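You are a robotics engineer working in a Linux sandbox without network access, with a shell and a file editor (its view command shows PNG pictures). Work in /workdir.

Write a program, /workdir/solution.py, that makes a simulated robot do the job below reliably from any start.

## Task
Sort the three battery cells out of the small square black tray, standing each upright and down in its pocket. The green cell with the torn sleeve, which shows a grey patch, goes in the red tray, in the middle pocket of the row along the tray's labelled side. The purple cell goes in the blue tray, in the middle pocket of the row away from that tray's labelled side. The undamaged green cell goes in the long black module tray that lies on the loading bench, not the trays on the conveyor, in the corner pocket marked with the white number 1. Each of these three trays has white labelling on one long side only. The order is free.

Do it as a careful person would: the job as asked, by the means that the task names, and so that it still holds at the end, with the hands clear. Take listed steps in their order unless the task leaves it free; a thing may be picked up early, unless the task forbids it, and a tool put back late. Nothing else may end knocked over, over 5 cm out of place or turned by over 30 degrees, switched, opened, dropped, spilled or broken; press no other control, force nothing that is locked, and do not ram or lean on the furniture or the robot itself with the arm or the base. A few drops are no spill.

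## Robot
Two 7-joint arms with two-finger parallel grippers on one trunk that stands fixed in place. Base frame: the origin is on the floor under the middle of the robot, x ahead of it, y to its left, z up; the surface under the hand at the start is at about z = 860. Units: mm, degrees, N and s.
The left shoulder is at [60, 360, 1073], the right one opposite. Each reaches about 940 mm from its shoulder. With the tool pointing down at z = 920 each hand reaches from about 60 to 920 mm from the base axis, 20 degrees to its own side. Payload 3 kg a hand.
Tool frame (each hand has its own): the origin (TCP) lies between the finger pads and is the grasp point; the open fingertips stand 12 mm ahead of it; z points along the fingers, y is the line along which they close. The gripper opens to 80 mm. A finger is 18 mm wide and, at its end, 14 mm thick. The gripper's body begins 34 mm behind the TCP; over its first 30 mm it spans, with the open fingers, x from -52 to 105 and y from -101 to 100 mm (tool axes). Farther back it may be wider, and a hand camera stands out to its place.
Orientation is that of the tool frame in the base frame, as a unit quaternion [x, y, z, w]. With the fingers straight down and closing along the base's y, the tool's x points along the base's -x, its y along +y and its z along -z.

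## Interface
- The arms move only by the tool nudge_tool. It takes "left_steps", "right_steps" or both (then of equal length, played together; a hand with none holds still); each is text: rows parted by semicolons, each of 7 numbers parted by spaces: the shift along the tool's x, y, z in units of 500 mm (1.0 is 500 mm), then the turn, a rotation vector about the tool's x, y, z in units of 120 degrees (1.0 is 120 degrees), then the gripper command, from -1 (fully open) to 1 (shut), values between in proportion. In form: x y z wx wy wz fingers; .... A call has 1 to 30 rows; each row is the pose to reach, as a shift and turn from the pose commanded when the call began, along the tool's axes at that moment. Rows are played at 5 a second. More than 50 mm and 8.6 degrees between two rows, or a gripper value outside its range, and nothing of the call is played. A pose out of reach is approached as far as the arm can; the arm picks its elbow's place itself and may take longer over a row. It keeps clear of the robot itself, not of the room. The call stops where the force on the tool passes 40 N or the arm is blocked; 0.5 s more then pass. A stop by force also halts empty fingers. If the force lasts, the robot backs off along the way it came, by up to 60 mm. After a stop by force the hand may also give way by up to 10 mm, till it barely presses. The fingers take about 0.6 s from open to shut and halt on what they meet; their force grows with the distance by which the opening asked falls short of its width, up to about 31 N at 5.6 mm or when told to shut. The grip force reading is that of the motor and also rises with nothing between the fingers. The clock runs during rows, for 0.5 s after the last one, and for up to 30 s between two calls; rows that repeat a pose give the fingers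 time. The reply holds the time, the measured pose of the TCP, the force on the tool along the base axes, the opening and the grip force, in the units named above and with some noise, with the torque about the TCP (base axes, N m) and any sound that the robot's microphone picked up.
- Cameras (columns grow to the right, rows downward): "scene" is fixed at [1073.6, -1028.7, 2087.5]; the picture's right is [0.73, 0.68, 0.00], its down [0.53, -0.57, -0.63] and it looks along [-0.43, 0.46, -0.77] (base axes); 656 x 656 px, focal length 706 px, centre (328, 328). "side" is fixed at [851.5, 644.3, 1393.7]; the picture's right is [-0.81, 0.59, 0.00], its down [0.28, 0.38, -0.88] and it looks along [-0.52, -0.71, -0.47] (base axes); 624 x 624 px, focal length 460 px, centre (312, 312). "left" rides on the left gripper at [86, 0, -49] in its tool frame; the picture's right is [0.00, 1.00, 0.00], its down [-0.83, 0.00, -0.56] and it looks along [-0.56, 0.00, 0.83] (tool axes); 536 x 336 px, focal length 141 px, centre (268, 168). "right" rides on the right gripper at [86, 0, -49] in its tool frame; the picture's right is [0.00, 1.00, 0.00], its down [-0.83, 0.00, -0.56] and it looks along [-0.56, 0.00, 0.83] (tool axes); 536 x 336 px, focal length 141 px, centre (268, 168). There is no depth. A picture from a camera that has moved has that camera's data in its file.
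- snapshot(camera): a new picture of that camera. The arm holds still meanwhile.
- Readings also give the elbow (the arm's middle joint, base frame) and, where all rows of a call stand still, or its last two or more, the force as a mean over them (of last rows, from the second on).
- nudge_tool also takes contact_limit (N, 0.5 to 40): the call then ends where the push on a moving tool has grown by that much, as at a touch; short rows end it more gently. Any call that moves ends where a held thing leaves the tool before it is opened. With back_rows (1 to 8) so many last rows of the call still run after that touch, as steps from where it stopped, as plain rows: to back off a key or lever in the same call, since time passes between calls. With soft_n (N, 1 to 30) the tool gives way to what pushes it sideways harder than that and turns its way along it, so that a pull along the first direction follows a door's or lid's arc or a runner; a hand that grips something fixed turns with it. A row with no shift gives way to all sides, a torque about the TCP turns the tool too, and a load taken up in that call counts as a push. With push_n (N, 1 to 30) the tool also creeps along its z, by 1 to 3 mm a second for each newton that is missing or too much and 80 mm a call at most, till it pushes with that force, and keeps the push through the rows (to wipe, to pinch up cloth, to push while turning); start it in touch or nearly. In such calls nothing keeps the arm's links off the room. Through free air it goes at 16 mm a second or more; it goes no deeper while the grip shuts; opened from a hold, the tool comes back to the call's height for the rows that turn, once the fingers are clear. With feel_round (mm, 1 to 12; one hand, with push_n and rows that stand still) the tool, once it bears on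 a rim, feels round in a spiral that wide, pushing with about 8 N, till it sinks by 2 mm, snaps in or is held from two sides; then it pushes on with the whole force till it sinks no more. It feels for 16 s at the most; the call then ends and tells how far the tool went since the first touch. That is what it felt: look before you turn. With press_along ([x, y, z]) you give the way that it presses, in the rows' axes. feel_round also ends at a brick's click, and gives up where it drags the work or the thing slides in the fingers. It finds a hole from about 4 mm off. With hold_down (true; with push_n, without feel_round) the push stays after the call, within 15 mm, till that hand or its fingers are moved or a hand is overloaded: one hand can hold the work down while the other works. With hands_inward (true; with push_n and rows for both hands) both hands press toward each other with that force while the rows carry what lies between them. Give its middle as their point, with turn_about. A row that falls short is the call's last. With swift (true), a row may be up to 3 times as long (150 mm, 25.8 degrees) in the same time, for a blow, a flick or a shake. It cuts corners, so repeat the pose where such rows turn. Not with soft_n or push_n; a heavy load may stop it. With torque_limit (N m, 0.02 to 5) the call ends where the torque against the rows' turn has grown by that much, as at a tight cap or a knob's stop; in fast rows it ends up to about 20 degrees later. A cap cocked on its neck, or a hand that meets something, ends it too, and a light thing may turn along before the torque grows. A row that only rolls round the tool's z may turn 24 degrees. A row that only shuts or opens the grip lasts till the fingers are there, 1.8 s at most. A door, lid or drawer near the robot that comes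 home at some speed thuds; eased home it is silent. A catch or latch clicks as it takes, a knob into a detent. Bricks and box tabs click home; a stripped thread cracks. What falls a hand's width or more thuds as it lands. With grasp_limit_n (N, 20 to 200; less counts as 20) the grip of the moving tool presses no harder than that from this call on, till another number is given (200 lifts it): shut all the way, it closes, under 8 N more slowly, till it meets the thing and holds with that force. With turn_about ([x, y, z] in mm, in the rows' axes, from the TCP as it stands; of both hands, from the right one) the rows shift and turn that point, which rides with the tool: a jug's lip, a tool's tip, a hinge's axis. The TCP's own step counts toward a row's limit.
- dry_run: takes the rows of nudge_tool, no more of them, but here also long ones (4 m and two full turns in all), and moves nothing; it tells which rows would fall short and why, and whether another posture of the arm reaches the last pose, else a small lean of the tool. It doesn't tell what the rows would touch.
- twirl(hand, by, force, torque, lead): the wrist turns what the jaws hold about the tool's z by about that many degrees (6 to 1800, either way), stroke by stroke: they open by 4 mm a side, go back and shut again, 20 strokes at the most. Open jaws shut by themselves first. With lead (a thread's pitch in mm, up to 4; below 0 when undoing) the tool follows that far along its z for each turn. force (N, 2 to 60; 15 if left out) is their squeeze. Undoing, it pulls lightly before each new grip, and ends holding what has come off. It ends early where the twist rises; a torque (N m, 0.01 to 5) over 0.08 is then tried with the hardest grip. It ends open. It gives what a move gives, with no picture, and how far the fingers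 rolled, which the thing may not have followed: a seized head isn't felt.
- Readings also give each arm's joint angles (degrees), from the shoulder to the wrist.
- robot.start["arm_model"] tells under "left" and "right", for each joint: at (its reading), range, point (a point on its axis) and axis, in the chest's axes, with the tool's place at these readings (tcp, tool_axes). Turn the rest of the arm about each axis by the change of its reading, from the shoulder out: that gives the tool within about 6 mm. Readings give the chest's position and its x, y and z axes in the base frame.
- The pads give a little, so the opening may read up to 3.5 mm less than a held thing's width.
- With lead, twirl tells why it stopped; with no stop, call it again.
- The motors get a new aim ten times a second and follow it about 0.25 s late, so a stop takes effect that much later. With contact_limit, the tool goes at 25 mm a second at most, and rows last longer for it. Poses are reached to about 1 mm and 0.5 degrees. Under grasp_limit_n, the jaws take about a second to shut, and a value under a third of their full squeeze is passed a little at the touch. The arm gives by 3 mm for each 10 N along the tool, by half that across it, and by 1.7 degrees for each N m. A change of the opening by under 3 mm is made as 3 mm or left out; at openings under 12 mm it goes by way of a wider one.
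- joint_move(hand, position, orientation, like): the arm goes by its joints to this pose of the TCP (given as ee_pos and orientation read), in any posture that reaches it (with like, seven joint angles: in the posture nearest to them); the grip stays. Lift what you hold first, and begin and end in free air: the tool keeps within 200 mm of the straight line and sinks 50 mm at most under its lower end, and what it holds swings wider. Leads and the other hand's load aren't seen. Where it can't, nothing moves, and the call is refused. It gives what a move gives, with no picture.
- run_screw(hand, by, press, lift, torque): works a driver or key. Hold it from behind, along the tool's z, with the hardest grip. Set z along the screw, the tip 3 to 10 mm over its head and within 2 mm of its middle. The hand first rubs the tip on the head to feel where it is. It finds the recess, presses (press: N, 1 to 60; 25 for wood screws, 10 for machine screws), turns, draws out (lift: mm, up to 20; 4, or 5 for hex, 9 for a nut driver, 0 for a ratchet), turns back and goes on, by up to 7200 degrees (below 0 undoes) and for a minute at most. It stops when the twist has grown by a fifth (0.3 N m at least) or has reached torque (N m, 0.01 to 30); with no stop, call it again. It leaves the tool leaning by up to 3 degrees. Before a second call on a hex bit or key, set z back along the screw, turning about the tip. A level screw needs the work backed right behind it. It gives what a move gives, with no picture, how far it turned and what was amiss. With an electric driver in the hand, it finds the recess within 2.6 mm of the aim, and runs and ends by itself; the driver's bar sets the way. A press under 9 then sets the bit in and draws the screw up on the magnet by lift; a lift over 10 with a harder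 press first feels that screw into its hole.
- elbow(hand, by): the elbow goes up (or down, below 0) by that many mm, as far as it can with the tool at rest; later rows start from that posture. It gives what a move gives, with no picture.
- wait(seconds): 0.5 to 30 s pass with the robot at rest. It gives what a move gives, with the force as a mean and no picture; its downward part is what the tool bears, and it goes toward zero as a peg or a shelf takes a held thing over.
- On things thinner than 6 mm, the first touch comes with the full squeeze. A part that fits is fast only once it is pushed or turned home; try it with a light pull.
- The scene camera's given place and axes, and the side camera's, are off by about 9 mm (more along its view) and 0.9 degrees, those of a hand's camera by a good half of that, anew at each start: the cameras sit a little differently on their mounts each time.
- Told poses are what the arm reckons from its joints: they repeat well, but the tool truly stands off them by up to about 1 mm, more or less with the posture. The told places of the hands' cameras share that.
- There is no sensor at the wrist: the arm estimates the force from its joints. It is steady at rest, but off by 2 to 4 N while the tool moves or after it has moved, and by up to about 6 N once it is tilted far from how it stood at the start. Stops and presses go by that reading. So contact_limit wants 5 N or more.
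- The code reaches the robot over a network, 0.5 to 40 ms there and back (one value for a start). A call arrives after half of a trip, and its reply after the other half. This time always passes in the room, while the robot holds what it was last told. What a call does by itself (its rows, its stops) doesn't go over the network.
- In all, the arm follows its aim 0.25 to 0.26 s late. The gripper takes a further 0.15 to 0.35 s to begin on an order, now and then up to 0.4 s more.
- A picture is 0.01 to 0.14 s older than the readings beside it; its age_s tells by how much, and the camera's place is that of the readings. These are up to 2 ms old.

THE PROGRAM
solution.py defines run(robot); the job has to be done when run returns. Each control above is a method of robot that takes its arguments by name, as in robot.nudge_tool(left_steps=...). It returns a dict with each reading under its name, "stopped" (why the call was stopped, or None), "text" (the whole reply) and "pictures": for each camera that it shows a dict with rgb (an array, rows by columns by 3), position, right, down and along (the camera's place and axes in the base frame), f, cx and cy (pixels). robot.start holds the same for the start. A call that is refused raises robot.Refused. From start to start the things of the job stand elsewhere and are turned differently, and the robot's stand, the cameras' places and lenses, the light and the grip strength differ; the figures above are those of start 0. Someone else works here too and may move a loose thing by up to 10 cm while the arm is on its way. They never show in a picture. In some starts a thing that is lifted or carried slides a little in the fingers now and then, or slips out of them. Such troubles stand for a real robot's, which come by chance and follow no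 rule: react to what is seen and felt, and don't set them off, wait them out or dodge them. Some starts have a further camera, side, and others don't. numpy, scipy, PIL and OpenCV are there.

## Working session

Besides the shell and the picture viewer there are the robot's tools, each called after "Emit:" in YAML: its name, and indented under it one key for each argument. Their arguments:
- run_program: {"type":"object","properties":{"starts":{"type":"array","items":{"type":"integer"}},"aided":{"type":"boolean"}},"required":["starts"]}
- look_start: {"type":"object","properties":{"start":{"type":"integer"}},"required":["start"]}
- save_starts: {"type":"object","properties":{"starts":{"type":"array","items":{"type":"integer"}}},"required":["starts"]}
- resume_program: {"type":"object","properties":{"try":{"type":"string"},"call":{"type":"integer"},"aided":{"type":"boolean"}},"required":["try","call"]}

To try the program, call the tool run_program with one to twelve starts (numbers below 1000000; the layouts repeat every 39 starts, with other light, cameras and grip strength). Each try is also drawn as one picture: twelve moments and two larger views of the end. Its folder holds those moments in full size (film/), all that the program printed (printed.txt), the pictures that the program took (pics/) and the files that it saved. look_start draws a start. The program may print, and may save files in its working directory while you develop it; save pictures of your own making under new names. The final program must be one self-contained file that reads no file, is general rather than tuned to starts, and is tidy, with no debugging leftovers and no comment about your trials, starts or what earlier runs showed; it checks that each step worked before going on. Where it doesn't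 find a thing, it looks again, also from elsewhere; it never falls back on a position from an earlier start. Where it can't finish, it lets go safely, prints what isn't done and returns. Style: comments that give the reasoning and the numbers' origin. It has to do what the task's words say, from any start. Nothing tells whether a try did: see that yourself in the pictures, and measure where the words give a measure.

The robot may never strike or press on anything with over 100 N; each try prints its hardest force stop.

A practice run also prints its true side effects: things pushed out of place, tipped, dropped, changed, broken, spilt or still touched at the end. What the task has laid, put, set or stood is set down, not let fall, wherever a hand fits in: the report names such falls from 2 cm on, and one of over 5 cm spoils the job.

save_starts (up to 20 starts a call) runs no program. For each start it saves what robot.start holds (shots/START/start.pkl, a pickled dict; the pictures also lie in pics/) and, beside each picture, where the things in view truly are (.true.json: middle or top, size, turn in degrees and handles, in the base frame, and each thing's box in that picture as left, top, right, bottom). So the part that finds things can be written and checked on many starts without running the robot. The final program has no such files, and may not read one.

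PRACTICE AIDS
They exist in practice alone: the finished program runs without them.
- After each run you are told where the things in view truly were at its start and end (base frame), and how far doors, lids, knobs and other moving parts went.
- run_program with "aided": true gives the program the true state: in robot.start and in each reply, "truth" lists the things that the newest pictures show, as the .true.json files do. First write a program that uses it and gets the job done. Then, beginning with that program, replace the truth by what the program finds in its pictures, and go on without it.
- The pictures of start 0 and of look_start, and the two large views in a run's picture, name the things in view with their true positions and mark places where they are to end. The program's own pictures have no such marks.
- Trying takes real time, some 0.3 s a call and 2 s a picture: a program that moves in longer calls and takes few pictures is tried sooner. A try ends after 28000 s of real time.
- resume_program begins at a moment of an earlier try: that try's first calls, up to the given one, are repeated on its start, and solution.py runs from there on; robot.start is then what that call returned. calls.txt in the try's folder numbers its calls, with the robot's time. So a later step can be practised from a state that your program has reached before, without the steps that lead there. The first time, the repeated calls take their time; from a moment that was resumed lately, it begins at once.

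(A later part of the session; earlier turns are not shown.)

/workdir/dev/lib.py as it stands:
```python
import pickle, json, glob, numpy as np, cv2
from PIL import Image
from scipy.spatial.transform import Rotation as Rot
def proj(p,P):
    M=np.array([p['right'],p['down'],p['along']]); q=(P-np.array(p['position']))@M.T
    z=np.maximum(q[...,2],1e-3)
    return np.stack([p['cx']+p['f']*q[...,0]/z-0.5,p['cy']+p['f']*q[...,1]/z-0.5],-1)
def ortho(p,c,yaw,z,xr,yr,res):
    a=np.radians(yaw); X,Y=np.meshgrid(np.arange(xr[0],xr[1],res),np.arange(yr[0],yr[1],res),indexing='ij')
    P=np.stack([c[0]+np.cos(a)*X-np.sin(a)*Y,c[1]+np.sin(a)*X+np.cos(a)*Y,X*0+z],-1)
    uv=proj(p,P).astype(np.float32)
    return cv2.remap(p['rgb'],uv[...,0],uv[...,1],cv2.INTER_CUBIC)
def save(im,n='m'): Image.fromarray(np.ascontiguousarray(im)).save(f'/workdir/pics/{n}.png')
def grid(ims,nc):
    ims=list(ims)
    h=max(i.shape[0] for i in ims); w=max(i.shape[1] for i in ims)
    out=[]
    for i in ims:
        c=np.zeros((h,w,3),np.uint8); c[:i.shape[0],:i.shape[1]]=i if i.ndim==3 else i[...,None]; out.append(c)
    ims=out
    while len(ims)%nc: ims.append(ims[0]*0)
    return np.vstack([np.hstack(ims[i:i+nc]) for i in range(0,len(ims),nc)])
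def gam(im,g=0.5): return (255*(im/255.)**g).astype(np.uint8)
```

```bash
cd /workdir; cat > dev/t.py <<'E'
from lib import *
for s in (4,7):
  log=pickle.load(open(f'/workdir/runs/005_start{s}/log.pkl','rb'))
  for tag,side,r,sn,T in log[:16]:
    if side!='left': continue
    p=sn['pictures'][side]
    im=p['rgb'][:210].reshape(-1,3).astype(float); l=im.mean(1); b=np.median(im[l>l.mean()],0)
    print(s,tag,b,p['rgb'].mean().round(),p['rgb'][318:330,200:330].mean((0,1)).round(),p['rgb'][318:330,200:330].astype(float).std((1)).mean().round(1))
E
python3 dev/t.py
```

```text
4 survey [124. 132. 141.] 116.0 [153. 152. 156.] 2.3
4 tray [114. 123. 132.] 114.0 [131. 133. 140.] 1.4
4 tray [114. 123. 134.] 105.0 [152. 152. 157.] 2.2
4 pre [119. 124. 130.] 103.0 [113. 115. 120.] 6.7
4 shut [122. 127. 132.] 107.0 [119. 121. 127.] 6.1
4 lift [118. 124. 131.] 103.0 [120. 121. 126.] 5.4
4 hover [119. 129. 141.] 120.0 [135. 136. 143.] 7.5
4 after [121. 131. 143.] 121.0 [141. 142. 148.] 9.4
4 tray [122. 132. 145.] 123.0 [142. 146. 154.] 2.9
4 tray [114. 123. 135.] 103.0 [147. 148. 155.] 2.2
4 pre [128. 137. 150.] 103.0 [126. 128. 135.] 6.3
4 shut [114. 123. 135.] 85.0 [109. 112. 118.] 6.3
4 lift [122. 131. 144.] 101.0 [128. 129. 135.] 6.5
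4 hover [128. 138. 150.] 121.0 [128. 131. 140.] 3.2
4 after [127. 137. 150.] 121.0 [134. 137. 144.] 4.5
7 survey [145. 162. 179.] 141.0 [188. 195. 206.] 3.5
7 tray [139. 153. 167.] 142.0 [170. 178. 191.] 1.4
7 tray [143. 159. 179.] 140.0 [206. 212. 224.] 3.1
7 pre [132. 150. 170.] 136.0 [150. 159. 172.] 6.7
7 shut [129. 145. 165.] 135.0 [151. 159. 173.] 4.6
7 lift [138. 157. 177.] 138.0 [160. 168. 181.] 7.5
7 hover [149. 166. 183.] 148.0 [184. 189. 200.] 5.8
7 after [134. 150. 165.] 133.0 [167. 172. 182.] 4.8
7 tray [127. 144. 164.] 133.0 [157. 167. 181.] 2.2
7 tray [126. 142. 162.] 121.0 [184. 191. 204.] 2.9
7 pre [126. 142. 162.] 109.0 [147. 154. 166.] 6.1
7 shut [131. 148. 168.] 99.0 [149. 157. 169.] 4.4
7 lift [132. 149. 169.] 120.0 [155. 163. 175.] 5.9
7 hover [136. 153. 173.] 133.0 [166. 175. 190.] 10.1
7 after [131. 148. 168.] 129.0 [162. 170. 184.] 8.7
```

```bash
cd /workdir; mkdir -p src; cat > src/a_head.py <<'E'
"""Sort three battery cells from the square black tray into their pockets.

Lengths are in mm, angles in degrees, places in the robot's base frame.
"""
from dataclasses import dataclass, field, replace

import cv2
import numpy as np
from scipy import ndimage
from scipy.optimize import least_squares
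from scipy.spatial.transform import Rotation

BENCH = 860.0                        # height of the bench, from the robot's description
UP = np.array([0.0, 0.0, 1.0])
CELL_RADIUS, CELL_LENGTH = 9.15, 65.0  # a sleeved cell of the 18650 size


class Trouble(Exception):
    """A step has not worked; the text says which."""


def unit(vector):
    return vector / np.linalg.norm(vector, axis=-1, keepdims=True)


def wrapped(angle, period=360.0):
    return (angle + period / 2) % period - period / 2


def heading(vector):
    return np.degrees(np.arctan2(vector[1], vector[0]))


def turned(points, yaw):
    """Points of the plane, turned about the origin."""
    c, s = np.cos(np.radians(yaw)), np.sin(np.radians(yaw))
    return np.asarray(points, float) @ np.array([[c, s], [-s, c]])


def at_height(points, z):
    points = np.asarray(points, float)[..., :2]
    return np.concatenate([points, np.full(points.shape[:-1] + (1,), z)], axis=-1)


def lattice(*axes):
    return np.stack(np.meshgrid(*axes, indexing="ij"), axis=-1).astype(float)


E
cat > src/b_view.py <<'E'
# ---------------------------------------------------------------- pictures

class View:
    """A picture of a hand camera, with the pose that it was taken from.

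    Colours are divided by the bench's, so the bench reads about (1, 1, 1)
    whatever the light and the camera's colour cast.
    """

    def __init__(self, picture, white, mount):
        self.rgb = picture["rgb"].astype(np.float32) / np.float32(white)
        self.focal = picture["f"]
        self.middle = np.array([picture["cx"], picture["cy"]]) - 0.5
        self.told_origin = np.array(picture["position"], float)
        told_axes = np.array([picture[key] for key in ("right", "down", "along")]).T
        self.told_axes = Rotation.from_matrix(told_axes).as_matrix()
        self.seen = np.ones(self.rgb.shape[:2], np.uint8)
        self.set_mount(mount)

    def set_mount(self, mount):
        """Apply the camera's mounting error: a shift and a turn along its own axes."""
        self.origin = self.told_origin + self.told_axes @ mount[:3]
        self.axes = self.told_axes @ Rotation.from_rotvec(mount[3:], degrees=True).as_matrix()

    def project(self, points):
        local = (points - self.origin) @ self.axes
        return self.middle + self.focal * local[..., :2] / np.maximum(local[..., 2:], 1.0)

    def rays(self, pixels):
        return unit(at_height((pixels - self.middle) / self.focal, 1.0) @ self.axes.T)

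    def on_plane(self, pixels, z):
        rays = self.rays(pixels)
        return self.origin + rays * (z - self.origin[2]) / np.minimum(rays[..., 2:], -1e-3)

    def outline(self, points, grow=0):
        """Mask of the convex body with these corners, widened by some pixels."""
        hull = cv2.convexHull(np.round(self.project(points.reshape(-1, 3))).astype(np.int32))
        mask = cv2.fillConvexPoly(np.zeros_like(self.seen), hull, 1)
        return cv2.dilate(mask, np.ones((2 * grow + 1,) * 2, np.uint8)) > 0

    def sample(self, image, points, hidden=None):
        """Values of an image at a 2-D array of places; NaN where the camera does not see them."""
        pixels = self.project(points).astype(np.float32)
        seen = self.seen if hidden is None else self.seen & ~hidden
        values = cv2.remap(image, pixels, None, cv2.INTER_LINEAR, borderMode=cv2.BORDER_REPLICATE)
        values[cv2.remap(seen, pixels, None, cv2.INTER_NEAREST) == 0] = np.nan
        return values

    def strength(self, colour):
        """How much each pixel shows of a colour: about 1 on the thing, 0 or less on the bench.

        The divisors are the things' colours as measured against the bench.
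        """
        red, green, blue = cv2.split(self.rgb)
        if colour == "red":
            return (red - np.maximum(green, blue)) / 0.5
        if colour == "blue":        # the second term keeps purple out
            return (blue - red - 2 * np.maximum(red - green, 0)) / 0.3
        if colour == "green":       # the second term keeps yellow and the beige floor out
            return (green - blue - 3 * np.maximum(red - green, 0)) / 0.55
        if colour == "purple":
            return np.minimum(2 * (red - green), blue - green) / 0.35
        brightest, dullest = self.rgb.max(axis=2), self.rgb.min(axis=2)
        return (0.8 - brightest - (brightest - dullest)) / 0.5      # black: dark and without hue

    @property
    def grey(self):
        return self.rgb.mean(axis=2)


E
cat > src/c_tray.py <<'E'
# ------------------------------------------------------------------- trays

@dataclass
class Tray:
    """A tray in its own frame: y runs along it and +x is its labelled side."""
    name: str
    colour: str
    size: tuple                 # over the ribs
    top: float                  # height of its top face
    floor: float                # height of its pockets' floors
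    pockets: np.ndarray
    rim: tuple                  # radius and height of the edge that shows round a pocket
    centre: np.ndarray = None
    yaw: float = 0.0

    def place(self, points, z):
        return at_height(self.centre + turned(points, self.yaw), z)

    def local(self, places):
        return turned(np.asarray(places)[..., :2] - self.centre, -self.yaw)

    def covers(self, places, margin=0.0):
        return np.all(np.abs(self.local(places)) < np.array(self.size) / 2 + margin, axis=-1)


# The trays' measures were taken from rectified pictures of them.
def coloured_tray(colour):
    pockets = lattice([-18, 18], [-36, 0, 36]).reshape(-1, 2)
    return Tray(f"{colour} tray", colour, (86, 122), BENCH + 26, BENCH + 4, pockets, (11.0, BENCH + 26))


def black_tray(name, columns):
    """Columns of eight pockets, 24.7 apart; every other one is set off by half the pitch of 20.6."""
    pockets = np.array([[20.6 * (row - 3.75 + column % 2 / 2), 24.7 * (column - (columns - 1) / 2)]
                        for column in range(columns) for row in range(8)])
    return Tray(name, "black", (188, 24.7 * columns + 36), BENCH + 20, BENCH + 6, pockets, (9.3, BENCH + 18.7))


def footprint(views, tray, places):
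    """Evidence from -1 to 1 that something of the tray's colour stands on the places; 0 if unseen.

    A side wall also has the colour, but only under the tray does it show both
    at the height of the top and at that of the bench.
    """
    total, weights = np.zeros(places.shape[:2]), np.full(places.shape[:2], 1e-9)
    for view in views:
        image = np.clip(4 * view.strength(tray.colour) - 2, -1, 1)
        value = np.minimum(*(view.sample(image, at_height(places, z), sleeves(view)) for z in (tray.top, BENCH)))
        # Steep views count most: slanting ones are coarse and show sheen.
        weight = np.isfinite(value) * unit(view.origin - at_height(places, tray.top))[..., 2] ** 4
        total += weight * np.nan_to_num(value)
        weights += weight
    return (total / weights).astype(np.float32)


def sleeves(view):
    """Where cells hide what is behind them."""
    mask = np.maximum(view.strength("green"), view.strength("purple")) > 0.35
    return ndimage.binary_dilation(ndimage.binary_fill_holes(ndimage.binary_opening(mask)), iterations=2)


def match_outline(evidence, places, tray, yaws):
    """The tray put where its outline fits the evidence best, and that fit (1 at most)."""
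    step = places[1, 0, 0] - places[0, 0, 0]
    half = np.array(tray.size) / 2
    border = 12.0               # the strip round the tray that should not have its colour
    reach = int((np.linalg.norm(half) + 2 * border) / step)
    offsets = step * lattice(*[np.arange(-reach, reach + 1)] * 2)
    best = (-np.inf, None)
    for yaw in yaws:
        outside = np.max(np.abs(turned(offsets, -yaw)) - half, axis=-1)
        inner = np.clip(0.5 - outside / step, 0, 1)
        strip = np.clip(0.5 - (outside - border) / step, 0, 1) - inner
        pattern = 0.6 * inner / inner.sum() - 0.4 * strip / strip.sum()
        fits = cv2.filter2D(evidence, -1, pattern.astype(np.float32), borderType=cv2.BORDER_CONSTANT)
        index = np.unravel_index(np.argmax(fits), fits.shape)
        if fits[index] > best[0]:
            best = (fits[index], replace(tray, centre=places[index].copy(), yaw=yaw))
    return best[1], best[0]


def pocket_marks(view, tray):
    """The pockets that the view shows well: their places on the tray and in the picture."""
    radius, z = tray.rim
    step, search = 0.5, 8.0     # the search stays under half the pitch, clear of the next pocket
    sight = view.origin - tray.place(tray.pockets, z)
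    pockets = tray.pockets[unit(sight)[:, 2] > 0.55]
    if not len(pockets):
        return pockets, pockets
    low, high = pockets.min(axis=0) - 24, pockets.max(axis=0) + 24
    places = lattice(np.arange(low[0], high[0], step), np.arange(low[1], high[1], step))
    flat = view.sample(np.log(view.grey + 0.1), tray.place(places, z), sleeves(view))
    slopes = np.nan_to_num(np.gradient(cv2.GaussianBlur(flat, (0, 0), 1.2)))
    slopes /= np.hypot(*slopes) + 0.1       # evened out, so that a glint does not pull the ring
    offsets = step * lattice(*[np.arange(-28, 29)] * 2)
    distance = np.linalg.norm(offsets, axis=-1)
    ring = np.exp(-0.5 * ((distance - radius) / 0.6) ** 2)
    ring /= ring.sum()
    response = sum(cv2.filter2D(slopes[k], -1, ring * offsets[..., k] / radius) for k in (0, 1))
    covered = cv2.filter2D(np.isnan(flat).astype(np.float32), -1, ring)
    found, span = [], int(search / step)
    for pocket in pockets:
        i, j = np.round((pocket - low) / step).astype(int) - span
        window = response[i:i + 2 * span + 1, j:j + 2 * span + 1]
        a, b = np.unravel_index(np.argmax(window), window.shape)
        if 0 < a < 2 * span and 0 < b < 2 * span and window[a, b] > 0.15 and covered[i + a, j + b] < 0.1:
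            peak = [i + a + vertex(window[a - 1:a + 2, b]), j + b + vertex(window[a, b - 1:b + 2])]
            found.append([pocket, view.project(tray.place(low + step * np.array(peak), z))])
    found = np.reshape(found, (-1, 2, 2))
    return found[:, 0], found[:, 1]


def vertex(values):
    """Where the parabola through three values peaks, counted from the middle one."""
    return 0.5 * (values[0] - values[2]) / np.minimum(values[0] - 2 * values[1] + values[2], -1e-9)


def fit_pockets(views, tray, mount=None):
    """Fit the tray's pose to its pockets; with a mount given, fit the camera's mounting too.

    Returns the tray, the mount and how far (mm) each pocket is left off.
    """
    marks = [pocket_marks(view, tray) for view in views]

    def misses(values):
        moved = replace(tray, centre=tray.centre + values[:2], yaw=tray.yaw + values[2])
        if mount is not None:
            for view in views:
                view.set_mount(values[3:])
        return np.concatenate([moved.local(view.on_plane(pixels, tray.rim[1])) - pockets
                               for view, (pockets, pixels) in zip(views, marks)])

    # Weak priors; the description gives a hand camera some 5 mm and 0.5 degrees of error.
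    spread = np.array([30, 30, 10, 4, 4, 4, 0.4, 0.4, 0.4])
    first = np.zeros(3) if mount is None else np.r_[0, 0, 0, mount]
    values = least_squares(lambda v: np.r_[misses(v).ravel() / 0.4, v / spread[:len(v)]], first, loss="soft_l1").x
    left_off = np.linalg.norm(misses(values), axis=1)
    return replace(tray, centre=tray.centre + values[:2], yaw=tray.yaw + values[2]), values[3:], left_off


E
cat > dev/off.py <<'E'
import sys, glob, time
from lib import *
import types
S=types.ModuleType('S'); sys.modules['S']=S
exec(compile(''.join(open(f).read() for f in sorted(glob.glob('/workdir/src/*.py'))),'sol','exec'),S.__dict__)
np.set_printoptions(precision=2,suppress=True,linewidth=200)
def white(p):
    im=p['rgb'][:210].reshape(-1,3).astype(float); l=im.mean(1); return np.median(im[l>l.mean()],0)
def mkview(e,w,mount=np.zeros(6)):
    tag,side,r,sn,T=e
    v=S.View(sn['pictures'][side],w,mount)
    R=Rot.from_quat(r[side+'_orientation']).as_matrix(); p=np.array(r[side+'_ee_pos']); o=r[side+'_grip_width']/2
    for sg in(-1,1):
        pts=np.array([[x,sg*(o+y),z] for x in(-11,11) for y,z in[(-2,13),(16,13),(16,-10),(-2,-10)]]); v.seen[v.outline(pts@R.T+p,3)]=0
        pts=np.array([[x,sg*(o+y),z] for x in(-12,12) for y,z in[(8,-10),(17,-10),(32,-40),(8,-40)]]); v.seen[v.outline(pts@R.T+p,3)]=0
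    v.seen[296:]=0
    v.tool=(p,R)
    return v
E
cat > dev/t.py <<'E'
from off import *
for s in (0,2,4,5,6,7,8,9):
    log=pickle.load(open(f'/workdir/runs/005_start{s}/log.pkl','rb'))
    W={e[1]:white(e[3]['pictures'][e[1]]) for e in log[:2]}
    V=[mkview(e,W[e[1]]) for e in log[:2]]
    T=log[-1][4]
    places=S.lattice(np.arange(150,950,5.),np.arange(-1150,850,5.))
    for tray,n,i0,pk,loc in [(S.coloured_tray('red'),'reject tray',2,'reject tray middle front pocket',(18,0)),(S.coloured_tray('blue'),'sample tray',9,'sample tray middle back pocket',(-18,0)),(S.black_tray('m',20),'module tray',16,'module tray front left corner pocket',(66.95,-234.65)),(S.black_tray('s',6),'spare tray',None,0,0)]:
        t0=time.time()
        ev=S.footprint(V,tray,places); tr,sc=S.match_outline(ev,places,tray,np.arange(0,180,3.))
        tr,sc=S.match_outline(ev,places,tray,tr.yaw+np.arange(-2,2.1,.5))
        print(s,n,round(sc,2),tr.centre-T[n]['centre'][:2],round(S.wrapped(tr.yaw-T[n]['yaw'],180),1),round(time.time()-t0,2),end=' | ')
        if i0 is None: print(); continue
        if abs(S.wrapped(tr.yaw-T[n]['yaw']))>90: tr.yaw+=180
        side=log[i0][1]; m=np.zeros(6)
        vs=[mkview(log[i],W[side]) for i in(i0,i0+1)]
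        for k in range(2): tr,m,off=S.fit_pockets(vs,tr,m)
        print(m,len(off),np.median(off).round(2),tr.place(loc,0)[:2]-log[i0][4][pk]['top'][:2],end=' | ')
        t2,_,off=S.fit_pockets([mkview(log[i0+5],W[side],m)],tr)
        print(len(off),np.median(off).round(2),t2.place(loc,0)[:2]-tr.place(loc,0)[:2],round(time.time()-t0,2))
E
python3 dev/t.py
```

```text
0 reject tray 0.71 [-6. -4.] 0.0 0.19 | [ 5.09  2.48  6.95 -0.05  0.13  0.03] 12 0.08 [ 0.35 -0.77] | 4 0.18 [-0.64 -0.04] 0.3
0 sample tray 0.83 [-4. -4.] 0.0 0.19 | [ 5.05  2.43  7.47 -0.01  0.12  0.02] 12 0.05 [-0.05 -1.07] | 6 0.14 [-1.01  1.15] 0.29
0 module tray 0.79 [ 0. -4.] 0.5 0.27 | [-1.04  2.67  7.08  0.98  0.13  0.1 ] 118 0.41 [0.53 0.49] | 32 0.7 [ 0.11 -0.52] 0.55
0 spare tray 0.82 [-5. -5.] -0.5 0.27 | 
2 reject tray 0.73 [ 4. -2.] 0.0 0.18 | [ 0.06 -2.   -1.11  0.09 -0.02 -0.01] 12 0.1 [ 0.72 -0.4 ] | 3 0.05 [-0.41  0.11] 0.28
2 sample tray 0.72 [ 8. -1.] 0.5 0.19 | [ 0.28 -2.44 -0.9   0.02 -0.03 -0.02] 12 0.08 [ 0.86 -0.71] | 5 0.08 [-0.58  0.15] 0.29
2 module tray 0.9 [-6.  3.] -0.5 0.28 | [-3.18  3.41  4.02  0.14 -0.12 -0.05] 124 0.34 [1.09 0.77] | 15 0.16 [-0.   -0.14] 0.51
2 spare tray 0.81 [2. 0.] -0.5 0.27 | 
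4 reject tray 0.71 [-5. -6.] -1.0 0.19 | [ 4.47  0.95  2.65 -0.25  0.06 -0.01] 12 0.14 [-0.03 -0.19] | 3 0.11 [0.56 0.04] 0.29
4 sample tray 0.78 [-5. -6.] 0.0 0.18 | [ 4.31  0.82  2.24 -0.25  0.02 -0.04] 12 0.12 [ 0.53 -0.55] | 3 0.13 [ 0.23 -0.07] 0.28
4 module tray 0.87 [-2. -3.] 1.0 0.27 | [-0.06  1.19  5.26  0.37  0.59  0.22] 138 0.23 [-0.16 -0.48] | 7 0.14 [ 1.21 -0.55] 0.49
4 spare tray 0.84 [-9. -5.] 0.0 0.27 | 
5 reject tray 0.72 [ 8. -5.] -0.5 0.19 | [ 5.02 -3.82 -3.25  0.14  0.14  0.04] 12 0.07 [0.28 0.71] | 4 0.1 [-0.19  0.16] 0.28
5 sample tray 0.73 [ 4. -6.] -1.0 0.18 | [ 0.    0.18 -0.27  0.06  0.02  0.02] 6 0.06 [-1.2  -5.91] | 4 0.09 [5.45 2.58] 0.28
5 module tray 0.82 [ 3. -1.] -0.5 0.28 | [ 0.6  -1.67 -4.61  0.4   0.29  0.12] 110 0.29 [0.03 0.83] | 38 0.15 [-0.15 -0.07] 0.52
5 spare tray 0.81 [ 3. -5.] -0.5 0.27 | 
6 reject tray 0.74 [-7.  0.] 0.5 0.19 | [-2.05  1.05  0.21 -0.37  0.    0.03] 12 0.15 [ 0.   -0.07] | 2 0.06 [0.15 0.39] 0.29
6 sample tray 0.8 [-4.  1.] -0.5 0.19 | [-2.14  1.69 -0.18 -0.28  0.03  0.05] 12 0.16 [ 0.33 -0.09] | 2 0.13 [0.32 0.67] 0.29
6 module tray 0.87 [-2.  4.] -0.5 0.28 | [-0.39  1.32 -3.51 -0.06  0.05  0.02] 120 0.31 [0.58 0.5 ] | 22 0.15 [0.15 0.15] 0.52
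6 spare tray 0.71 [-7.  0.] -89.5 0.27 | 
7 reject tray 0.64 [2. 5.] 0.5 0.19 | [-2.64 -0.09  0.61 -0.02 -0.06  0.  ] 12 0.08 [-0.11  0.31] | 5 0.04 [-0.42 -0.12] 0.29
7 sample tray 0.75 [-1.  4.] 0.5 0.19 | [-2.76 -0.39  0.01  0.   -0.1  -0.02] 12 0.05 [-0.54  0.73] | 5 0.14 [-0.24 -0.54] 0.28
7 module tray 0.87 [-6.  2.] -0.5 0.27 | [ 0.68  1.38  1.07  0.09 -0.01  0.  ] 105 0.25 [-0.13  0.03] | 39 0.26 [0.4  0.12] 0.52
7 spare tray 0.82 [0. 2.] -89.5 0.27 | 
8 reject tray 0.64 [3. 2.] 0.0 0.18 | [-1.81 -2.37 -7.65 -0.32  0.07  0.08] 12 0.18 [-0.57  1.1 ] | 4 0.11 [0.09 0.32] 0.28
8 sample tray 0.7 [3. 3.] -0.5 0.19 | [-1.95 -1.78 -7.93 -0.18  0.04  0.06] 12 0.19 [-0.2   0.14] | 5 0.12 [-0.06  0.08] 0.28
8 module tray 0.82 [1. 3.] 0.5 0.28 | [-1.1  -4.77  0.68 -0.2   0.08  0.07] 127 0.27 [0.09 0.1 ] | 11 0.18 [ 0.58 -0.14] 0.5
8 spare tray 0.77 [0. 4.] -90.0 0.27 | 
9 reject tray 0.59 [0. 5.] -0.5 0.19 | [-2.45 -2.72  4.99  0.01 -0.15 -0.06] 12 0.07 [0.11 0.56] | 3 0.05 [ 0.09 -0.22] 0.29
9 sample tray 0.6 [6. 3.] -1.0 0.19 | [-2.84 -2.91  5.04 -0.03 -0.11 -0.03] 12 0.08 [0.01 0.64] | 5 0.1 [-0.5  -0.17] 0.29
9 module tray 0.9 [-8. -1.] -0.5 0.29 | [1.95 4.75 3.33 0.29 0.12 0.03] 104 0.39 [-0.3   0.59] | 36 0.42 [ 0.26 -0.1 ] 0.55
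9 spare tray 0.76 [-3.  0.] 89.5 0.27 | 
```

```bash
cd /workdir; python3 - <<'E'
s=open('src/c_tray.py').read()
i=s.index('def fit_pockets')
s=s[:i]+'''def fit_tray(views, tray, mount=None, leeway=(30.0, 4.0)):
    """Fit a tray, known to within the leeway (mm, degrees), by its outline and then its pockets.

    With a mount given, the camera's mounting is fitted too, which takes views
    with the hand turned differently. Returns the tray, or None if the pockets
    do not bear it out, and the mount.
    """
    step = max(2.0, leeway[0] / 35)
    span = np.arange(0, np.hypot(*tray.size) / 2 + leeway[0] + 12, step)
    places = tray.centre + lattice(*[np.r_[-span[:0:-1], span]] * 2)
    marks = []
    for view in views:
        evidence = footprint([view], tray, places)
        rough, _ = match_outline(evidence, places, tray, tray.yaw + np.arange(-leeway[1], leeway[1] + 1, 2.0))
        rough, _ = match_outline(evidence, places, tray, rough.yaw + np.arange(-1, 1.1, 0.5))
        marks.append(pocket_marks(view, rough))
    if min(len(pockets) for pockets, _ in marks) < 3:
        return None, mount

    def posed(values):
        return replace(tray, centre=rough.centre + values[:2], yaw=rough.yaw + values[2])

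    def misses(values):
        if mount is not None:
            for view in views:
                view.set_mount(values[3:])
        return np.concatenate([posed(values).local(view.on_plane(pixels, tray.rim[1])) - pockets
                               for view, (pockets, pixels) in zip(views, marks)])

    # Weak priors; the description gives a hand camera some 5 mm and 0.5 degrees of error.
    spread = np.array([30, 30, 10, 4, 4, 4, 0.3, 0.3, 0.3])
    first = np.zeros(3) if mount is None else np.r_[0, 0, 0, mount]
    values = least_squares(lambda v: np.r_[misses(v).ravel() / 0.4, v / spread[:len(v)]], first, loss="soft_l1").x
    miss = np.median(np.linalg.norm(misses(values), axis=1))
    fit_tray.last = (miss, [len(m[0]) for m in marks], values[:3])  #DEV
    return (posed(values), values[3:]) if miss < 0.8 else (None, mount)


'''
open('src/c_tray.py','w').write(s)
E
cat > src/d_cell.py <<'E'
# ------------------------------------------------------------------- cells

CIRCLE = np.array([[np.cos(a), np.sin(a)] for a in np.radians(np.arange(0, 360, 10))])


@dataclass
class Cell:
    """A cell; its axis points to the plain metal end, which is up in the square tray."""
    colour: str
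    centre: np.ndarray
    axis: np.ndarray = field(default_factory=UP.copy)

    @property
    def foot(self):
        return self.centre - self.axis * CELL_LENGTH / 2

    @property
    def head(self):
        return self.centre + self.axis * CELL_LENGTH / 2

    @property
    def tilt(self):
        return np.degrees(np.arccos(np.clip(self.axis[2], -1, 1)))

    @property
    def across(self):
        """Two unit vectors square to the axis and to each other."""
        first = unit(np.cross(self.axis, np.eye(3)[np.argmin(np.abs(self.axis))]))
        return np.array([first, np.cross(self.axis, first)])

    def rims(self, sunk_to=None):
        """Points round both ends; of a cell in a pocket, round the part that stands out."""
        points = np.array([self.foot, self.head])[:, None] + CELL_RADIUS * CIRCLE @ self.across
        if sunk_to is not None and abs(self.axis[2]) > 0.8:
            points += np.maximum(sunk_to - points[..., 2:], 0) * self.axis / self.axis[2]
        return points.reshape(-1, 3)


def sleeve_pixels(view, colour, area):
    """Sub-pixel hull of the sleeve patches that reach into an area of the picture, or None."""
    strength = view.strength(colour)
    labels, _ = ndimage.label(ndimage.binary_opening(strength > 0.35))
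    core = np.isin(labels, labels[area & (labels > 0)])
    if core.sum() < 20:
        return None
    left, top, width, height = cv2.boundingRect(ndimage.binary_dilation(core, iterations=4).astype(np.uint8))
    box, zoom = np.s_[top:top + height, left:left + width], 4
    # The edge lies where the colour has fallen to half of what it is just inside.
    level = np.maximum(0.5 * ndimage.maximum_filter(cv2.GaussianBlur(strength[box], (0, 0), 0.8), 5), 0.2)
    excess = np.where(ndimage.binary_dilation(core[box], iterations=2), np.maximum(strength[box], 0) - level, -1)
    inside = cv2.resize(excess, None, fx=zoom, fy=zoom, interpolation=cv2.INTER_LINEAR) > 0
    hull = cv2.convexHull(cv2.findNonZero(inside.astype(np.uint8)))[:, 0]
    return (hull + 0.5) / zoom - 0.5 + [left, top]


E
cat > dev/t.py <<'E'
from off import *
ims=[]
for s in (0,4,7,9):
    log=pickle.load(open(f'/workdir/runs/005_start{s}/log.pkl','rb'))
    W={e[1]:white(e[3]['pictures'][e[1]]) for e in log[:2]}
    for i,n,col in [(4,'torn','green'),(7,'torn','green'),(11,'purple','purple'),(14,'purple','purple'),(18,'green','green'),(21,'green','green')]:
        e=log[i]; v=mkview(e,W[e[1]]); t=e[4][n+' battery cell']
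        c=S.Cell(col,np.array(t['centre']))
        if np.linalg.norm(c.centre-v.tool[0])>80: continue
        h=S.sleeve_pixels(v,col,v.outline(c.rims(),5))
        u=np.round(v.project(c.centre)).astype(int)-[28,45]; k=4
        im=cv2.resize(e[3]['pictures'][e[1]]['rgb'][u[1]:u[1]+110,u[0]:u[0]+56],None,fx=k,fy=k,interpolation=cv2.INTER_CUBIC)
        st=cv2.resize(np.clip(v.strength(col)[u[1]:u[1]+110,u[0]:u[0]+56]*200,0,255).astype(np.uint8),None,fx=k,fy=k,interpolation=cv2.INTER_NEAREST)
        cv2.polylines(im,[np.round(((h-u+.5)*k-.5)*16).astype(np.int32)],True,(255,0,0),1,cv2.LINE_AA,4)
        ims+=[im,st]
save(grid(ims[:32],8))
E
python3 dev/t.py
```

```text
(no output)
```

View /workdir/pics/m.png

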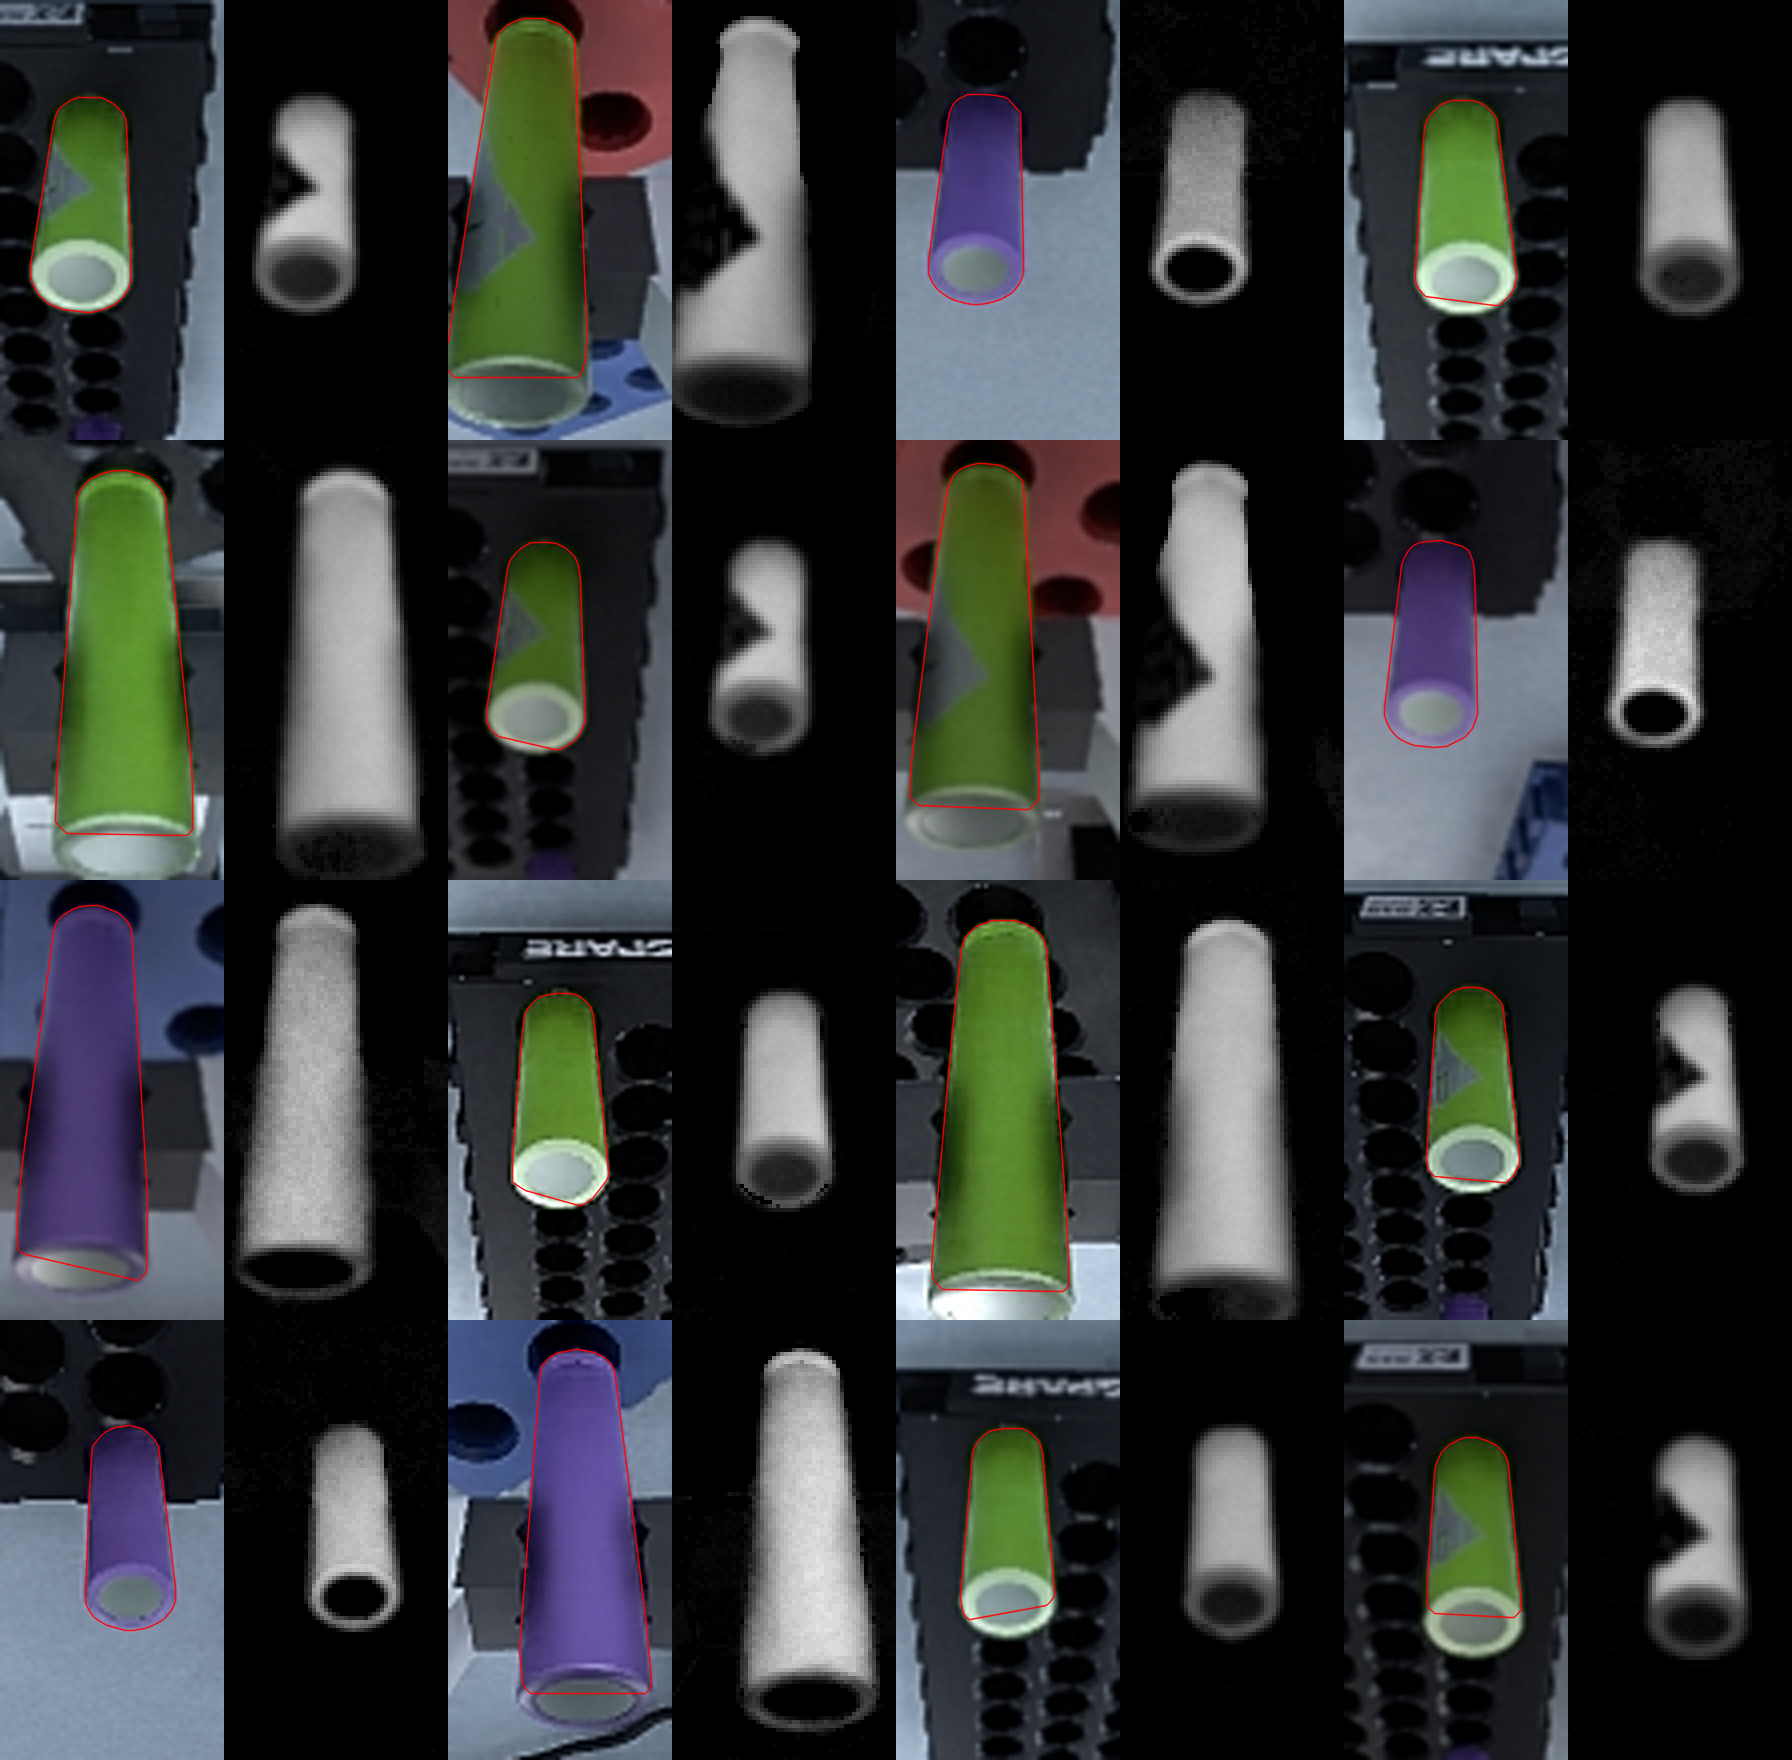

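```bash
cd /workdir; python3 - <<'E'
s=open('src/d_cell.py').read()
i=s.index('def sleeve_pixels')
s=s[:i].rstrip()+'''

    def nudged(self, change):
        """The cell shifted by change[:3] and with its axis tipped by change[3:] degrees."""
        return replace(self, centre=self.centre + change[:3], axis=unit(self.axis + np.radians(change[3:]) @ self.across))


def sleeve_hull(view, colour, area):
    """The hull of the sleeve patches that reach into an area of the picture, or None."""
    strength = cv2.GaussianBlur(np.maximum(view.strength(colour), 0), (0, 0), 0.7)
    labels, _ = ndimage.label(ndimage.binary_opening(strength > 0.35))
    core = np.isin(labels, labels[area & (labels > 0)])
    if core.sum() < 25:
        return None
    # The edge lies where the colour has halved; the pale rim of an end still shows about 0.2.
    level = np.maximum(0.5 * ndimage.maximum_filter(strength, 5), 0.13)
    whole = ndimage.binary_dilation(core, iterations=12, mask=strength > 0.13) & (strength > level)
    return cv2.convexHull(cv2.findNonZero(whole.astype(np.uint8)))[:, 0].astype(float)


def hull_misses(view, hull, cell, sunk_to=None):
    """By how many pixels the cell's silhouette passes the hull, in each of 36 directions."""
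    model = view.project(cell.rims(sunk_to))
    return (model @ CIRCLE.T).max(axis=0) - (hull @ CIRCLE.T).max(axis=0) - 0.3     # the hull joins pixel centres


def fit_resting_cell(views, hulls, colour, place, surface):
    """The cell, standing or lying near a place, whose silhouettes match the hulls; and the miss in pixels."""
    best = (np.inf, None)
    for axis in [UP, *at_height(CIRCLE[:18:4], 0.0)]:
        guess = Cell(colour, place, axis)
        fit = least_squares(lambda change: np.concatenate([
            hull_misses(view, hull, guess.nudged(change), surface - 1.5) for view, hull in zip(views, hulls)]),
            np.zeros(5), loss="soft_l1", max_nfev=25, ftol=1e-3)
        if np.abs(fit.fun).mean() < best[0]:
            best = (np.abs(fit.fun).mean(), guess.nudged(fit.x))
        if best[0] < 0.6:
            break
    return best[1], best[0]


def side_edges(view, cell):
    """The bounds of the cell's side as the camera sees it: pixels, and the outward direction at each.

    The ends are rounded, which draws their edges in by about 0.3.
    """
    sight = view.origin - cell.centre
    sight -= (sight @ cell.axis) * cell.axis
    frame = np.array([unit(sight), np.cross(cell.axis, unit(sight))])
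    graze = np.arccos(CELL_RADIUS / np.linalg.norm(sight))
    half = CELL_LENGTH / 2 - 0.3
    arc, run = np.linspace(-0.9, 0.9, 9), np.linspace(-half + 4, half - 4, 14)
    pixels, outward = [], []
    for angle, along in ((arc, -half), (arc, half), (graze, run), (-graze, run)):
        angle, along = np.broadcast_arrays(angle, along)
        line = view.project(cell.centre + along[:, None] * cell.axis
                            + CELL_RADIUS * np.c_[np.cos(angle), np.sin(angle)] @ frame)
        normal = turned(unit(np.gradient(line, axis=0)), 90)
        pixels.append(line)
        outward.append(normal * np.sign(np.sum(normal * (line - view.project(cell.centre)))))
    return np.concatenate(pixels), np.concatenate(outward)


def fit_held_cell(view, expected, grip_point):
    """The cell between the fingers as the hand's camera shows it, or None if it is not there.

    One view tells depth poorly, so the fit also uses that a sliding or
    swivelling cell still passes between the pads where it was gripped.
    """
    hull = sleeve_hull(view, expected.colour, view.outline(grip_point + 4 * np.r_[np.eye(3), -np.eye(3)], 8))
    if hull is None:
        return None

    def strain(cell):
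        stray = [np.cross(one.centre - grip_point, one.axis) for one in (cell, expected)]
        return np.r_[(stray[0] - stray[1]) / 0.3, np.degrees(cell.axis - expected.axis) / 2]

    cell = expected.nudged(least_squares(
        lambda change: np.r_[hull_misses(view, hull, expected.nudged(change)) / 4, strain(expected.nudged(change))],
        np.zeros(5), loss="soft_l1", f_scale=0.3, ftol=1e-3).x)
    strength = np.clip(view.strength(cell.colour), 0, 2)
    for reach in (9, 3, 2):
        pixels, outward = side_edges(view, cell)
        steps = np.arange(-reach - 1, reach + 1.01, 0.1)
        probes = (pixels[:, None] + steps[:, None] * outward[:, None]).astype(np.float32)
        profile = cv2.remap(strength, probes, None, cv2.INTER_CUBIC)
        fall = profile[:, :-20] - profile[:, 20:]
        edges = pixels + steps[10 + fall.argmax(axis=1), None] * outward
        sharp = fall.max(axis=1) > 0.12

        def misses(change, start=cell):
            return np.sum((side_edges(view, start.nudged(change))[0] - edges) * outward, axis=1)[sharp]

        fit = least_squares(lambda change, start=cell: np.r_[np.arctan(misses(change)), strain(start.nudged(change))],
                            np.zeros(5), ftol=1e-4)
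        miss = np.median(np.abs(misses(fit.x))) if sharp.mean() > 0.5 else np.inf
        cell = cell.nudged(fit.x)
    fit_held_cell.last = (miss, sharp.mean())  #DEV
    return cell if miss < 1.2 else None


'''
open('src/d_cell.py','w').write(s)
E
cat > dev/t.py <<'E'
from off import *
from dataclasses import replace
for s in (0,2,4,5,6,7,8,9):
    log=pickle.load(open(f'/workdir/runs/005_start{s}/log.pkl','rb'))
    W={e[1]:white(e[3]['pictures'][e[1]]) for e in log[:2]}
    T=log[-1][4]
    for tray,n,i0,pk,loc,cn,col in [(S.coloured_tray('red'),'reject tray',2,'reject tray middle front pocket',(18,0),'torn','green'),(S.coloured_tray('blue'),'sample tray',9,'sample tray middle back pocket',(-18,0),'purple','purple'),(S.black_tray('m',20),'module tray',16,'module tray front left corner pocket',(66.95,-234.65),'green','green')]:
        t0=time.time()
        tr=replace(tray,centre=np.array(T[n]['centre'][:2])+[6,-5],yaw=T[n]['yaw']+1)
        side=log[i0][1]; m=np.zeros(6)
        vs=[mkview(log[i],W[side]) for i in(i0,i0+1)]
        for k in range(2): tr,m=S.fit_tray(vs,tr,m)
        print(s,cn[0],m,round(S.fit_tray.last[0],2),end=' | ')
        e=log[i0+2]; v=mkview(e,W[side],m); c=S.Cell(col,np.array(e[4][cn+' battery cell']['centre']))
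        h=S.sleeve_hull(v,col,v.outline(c.rims(),5)); c2,ms=S.fit_resting_cell([v],[h],col,c.centre+[5,5,5],880)
        print(c2.centre-c.centre,round(c2.tilt,1),round(ms,2),end=' | ')
        for j in (4,5):
            e=log[i0+j]; v=mkview(e,W[side],m); p,R=v.tool
            c=S.fit_held_cell(v,S.Cell(col,p+R@[0,0,16.],-R[:,2]),p)
            if c is None: print('none',end=' | '); continue
            print(R.T@(c.foot-p),np.degrees(R.T@c.axis)[:2].round(1),round(S.fit_held_cell.last[0],2),end=' | ')
        if c is not None:
            t2,_=S.fit_tray([v],tr)
            if t2: print((c.foot-t2.place(loc,0))[:2],np.array(e[4][cn+' battery cell']['centre'][:2])-e[4][pk]['top'][:2],end='')
        print('',round(time.time()-t0,1))
E
python3 dev/t.py | sed 's/  */ /g'
```

```text
0 t [ 5.27 2.54 6.94 -0.04 0.08 0.02] 0.08 | [-1.3 -0.55 2. ] 0.2 0.16 | [ 0.23 -0.63 49.5 ] [-0.3 0.4] 0.33 | [ 0.21 -0.24 49.44] [-0.3 -0.2] 0.51 | [0.16 0.52] [0. 0.] 0.4
0 p [ 5.21 2.45 7.48 -0.01 0.07 0.02] 0.05 | [-0.42 -0.88 -2.9 ] 5.7 0.23 | none | none | 0.2Traceback (most recent call last):
  File "/workdir/dev/t.py", line 12, in <module>
    for k in range(2): tr,m=S.fit_tray(vs,tr,m)
                            ~~~~~~~~~~^^^^^^^^^
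  File "sol", line 245, in fit_tray
AttributeError: 'NoneType' object has no attribute 'size'
```

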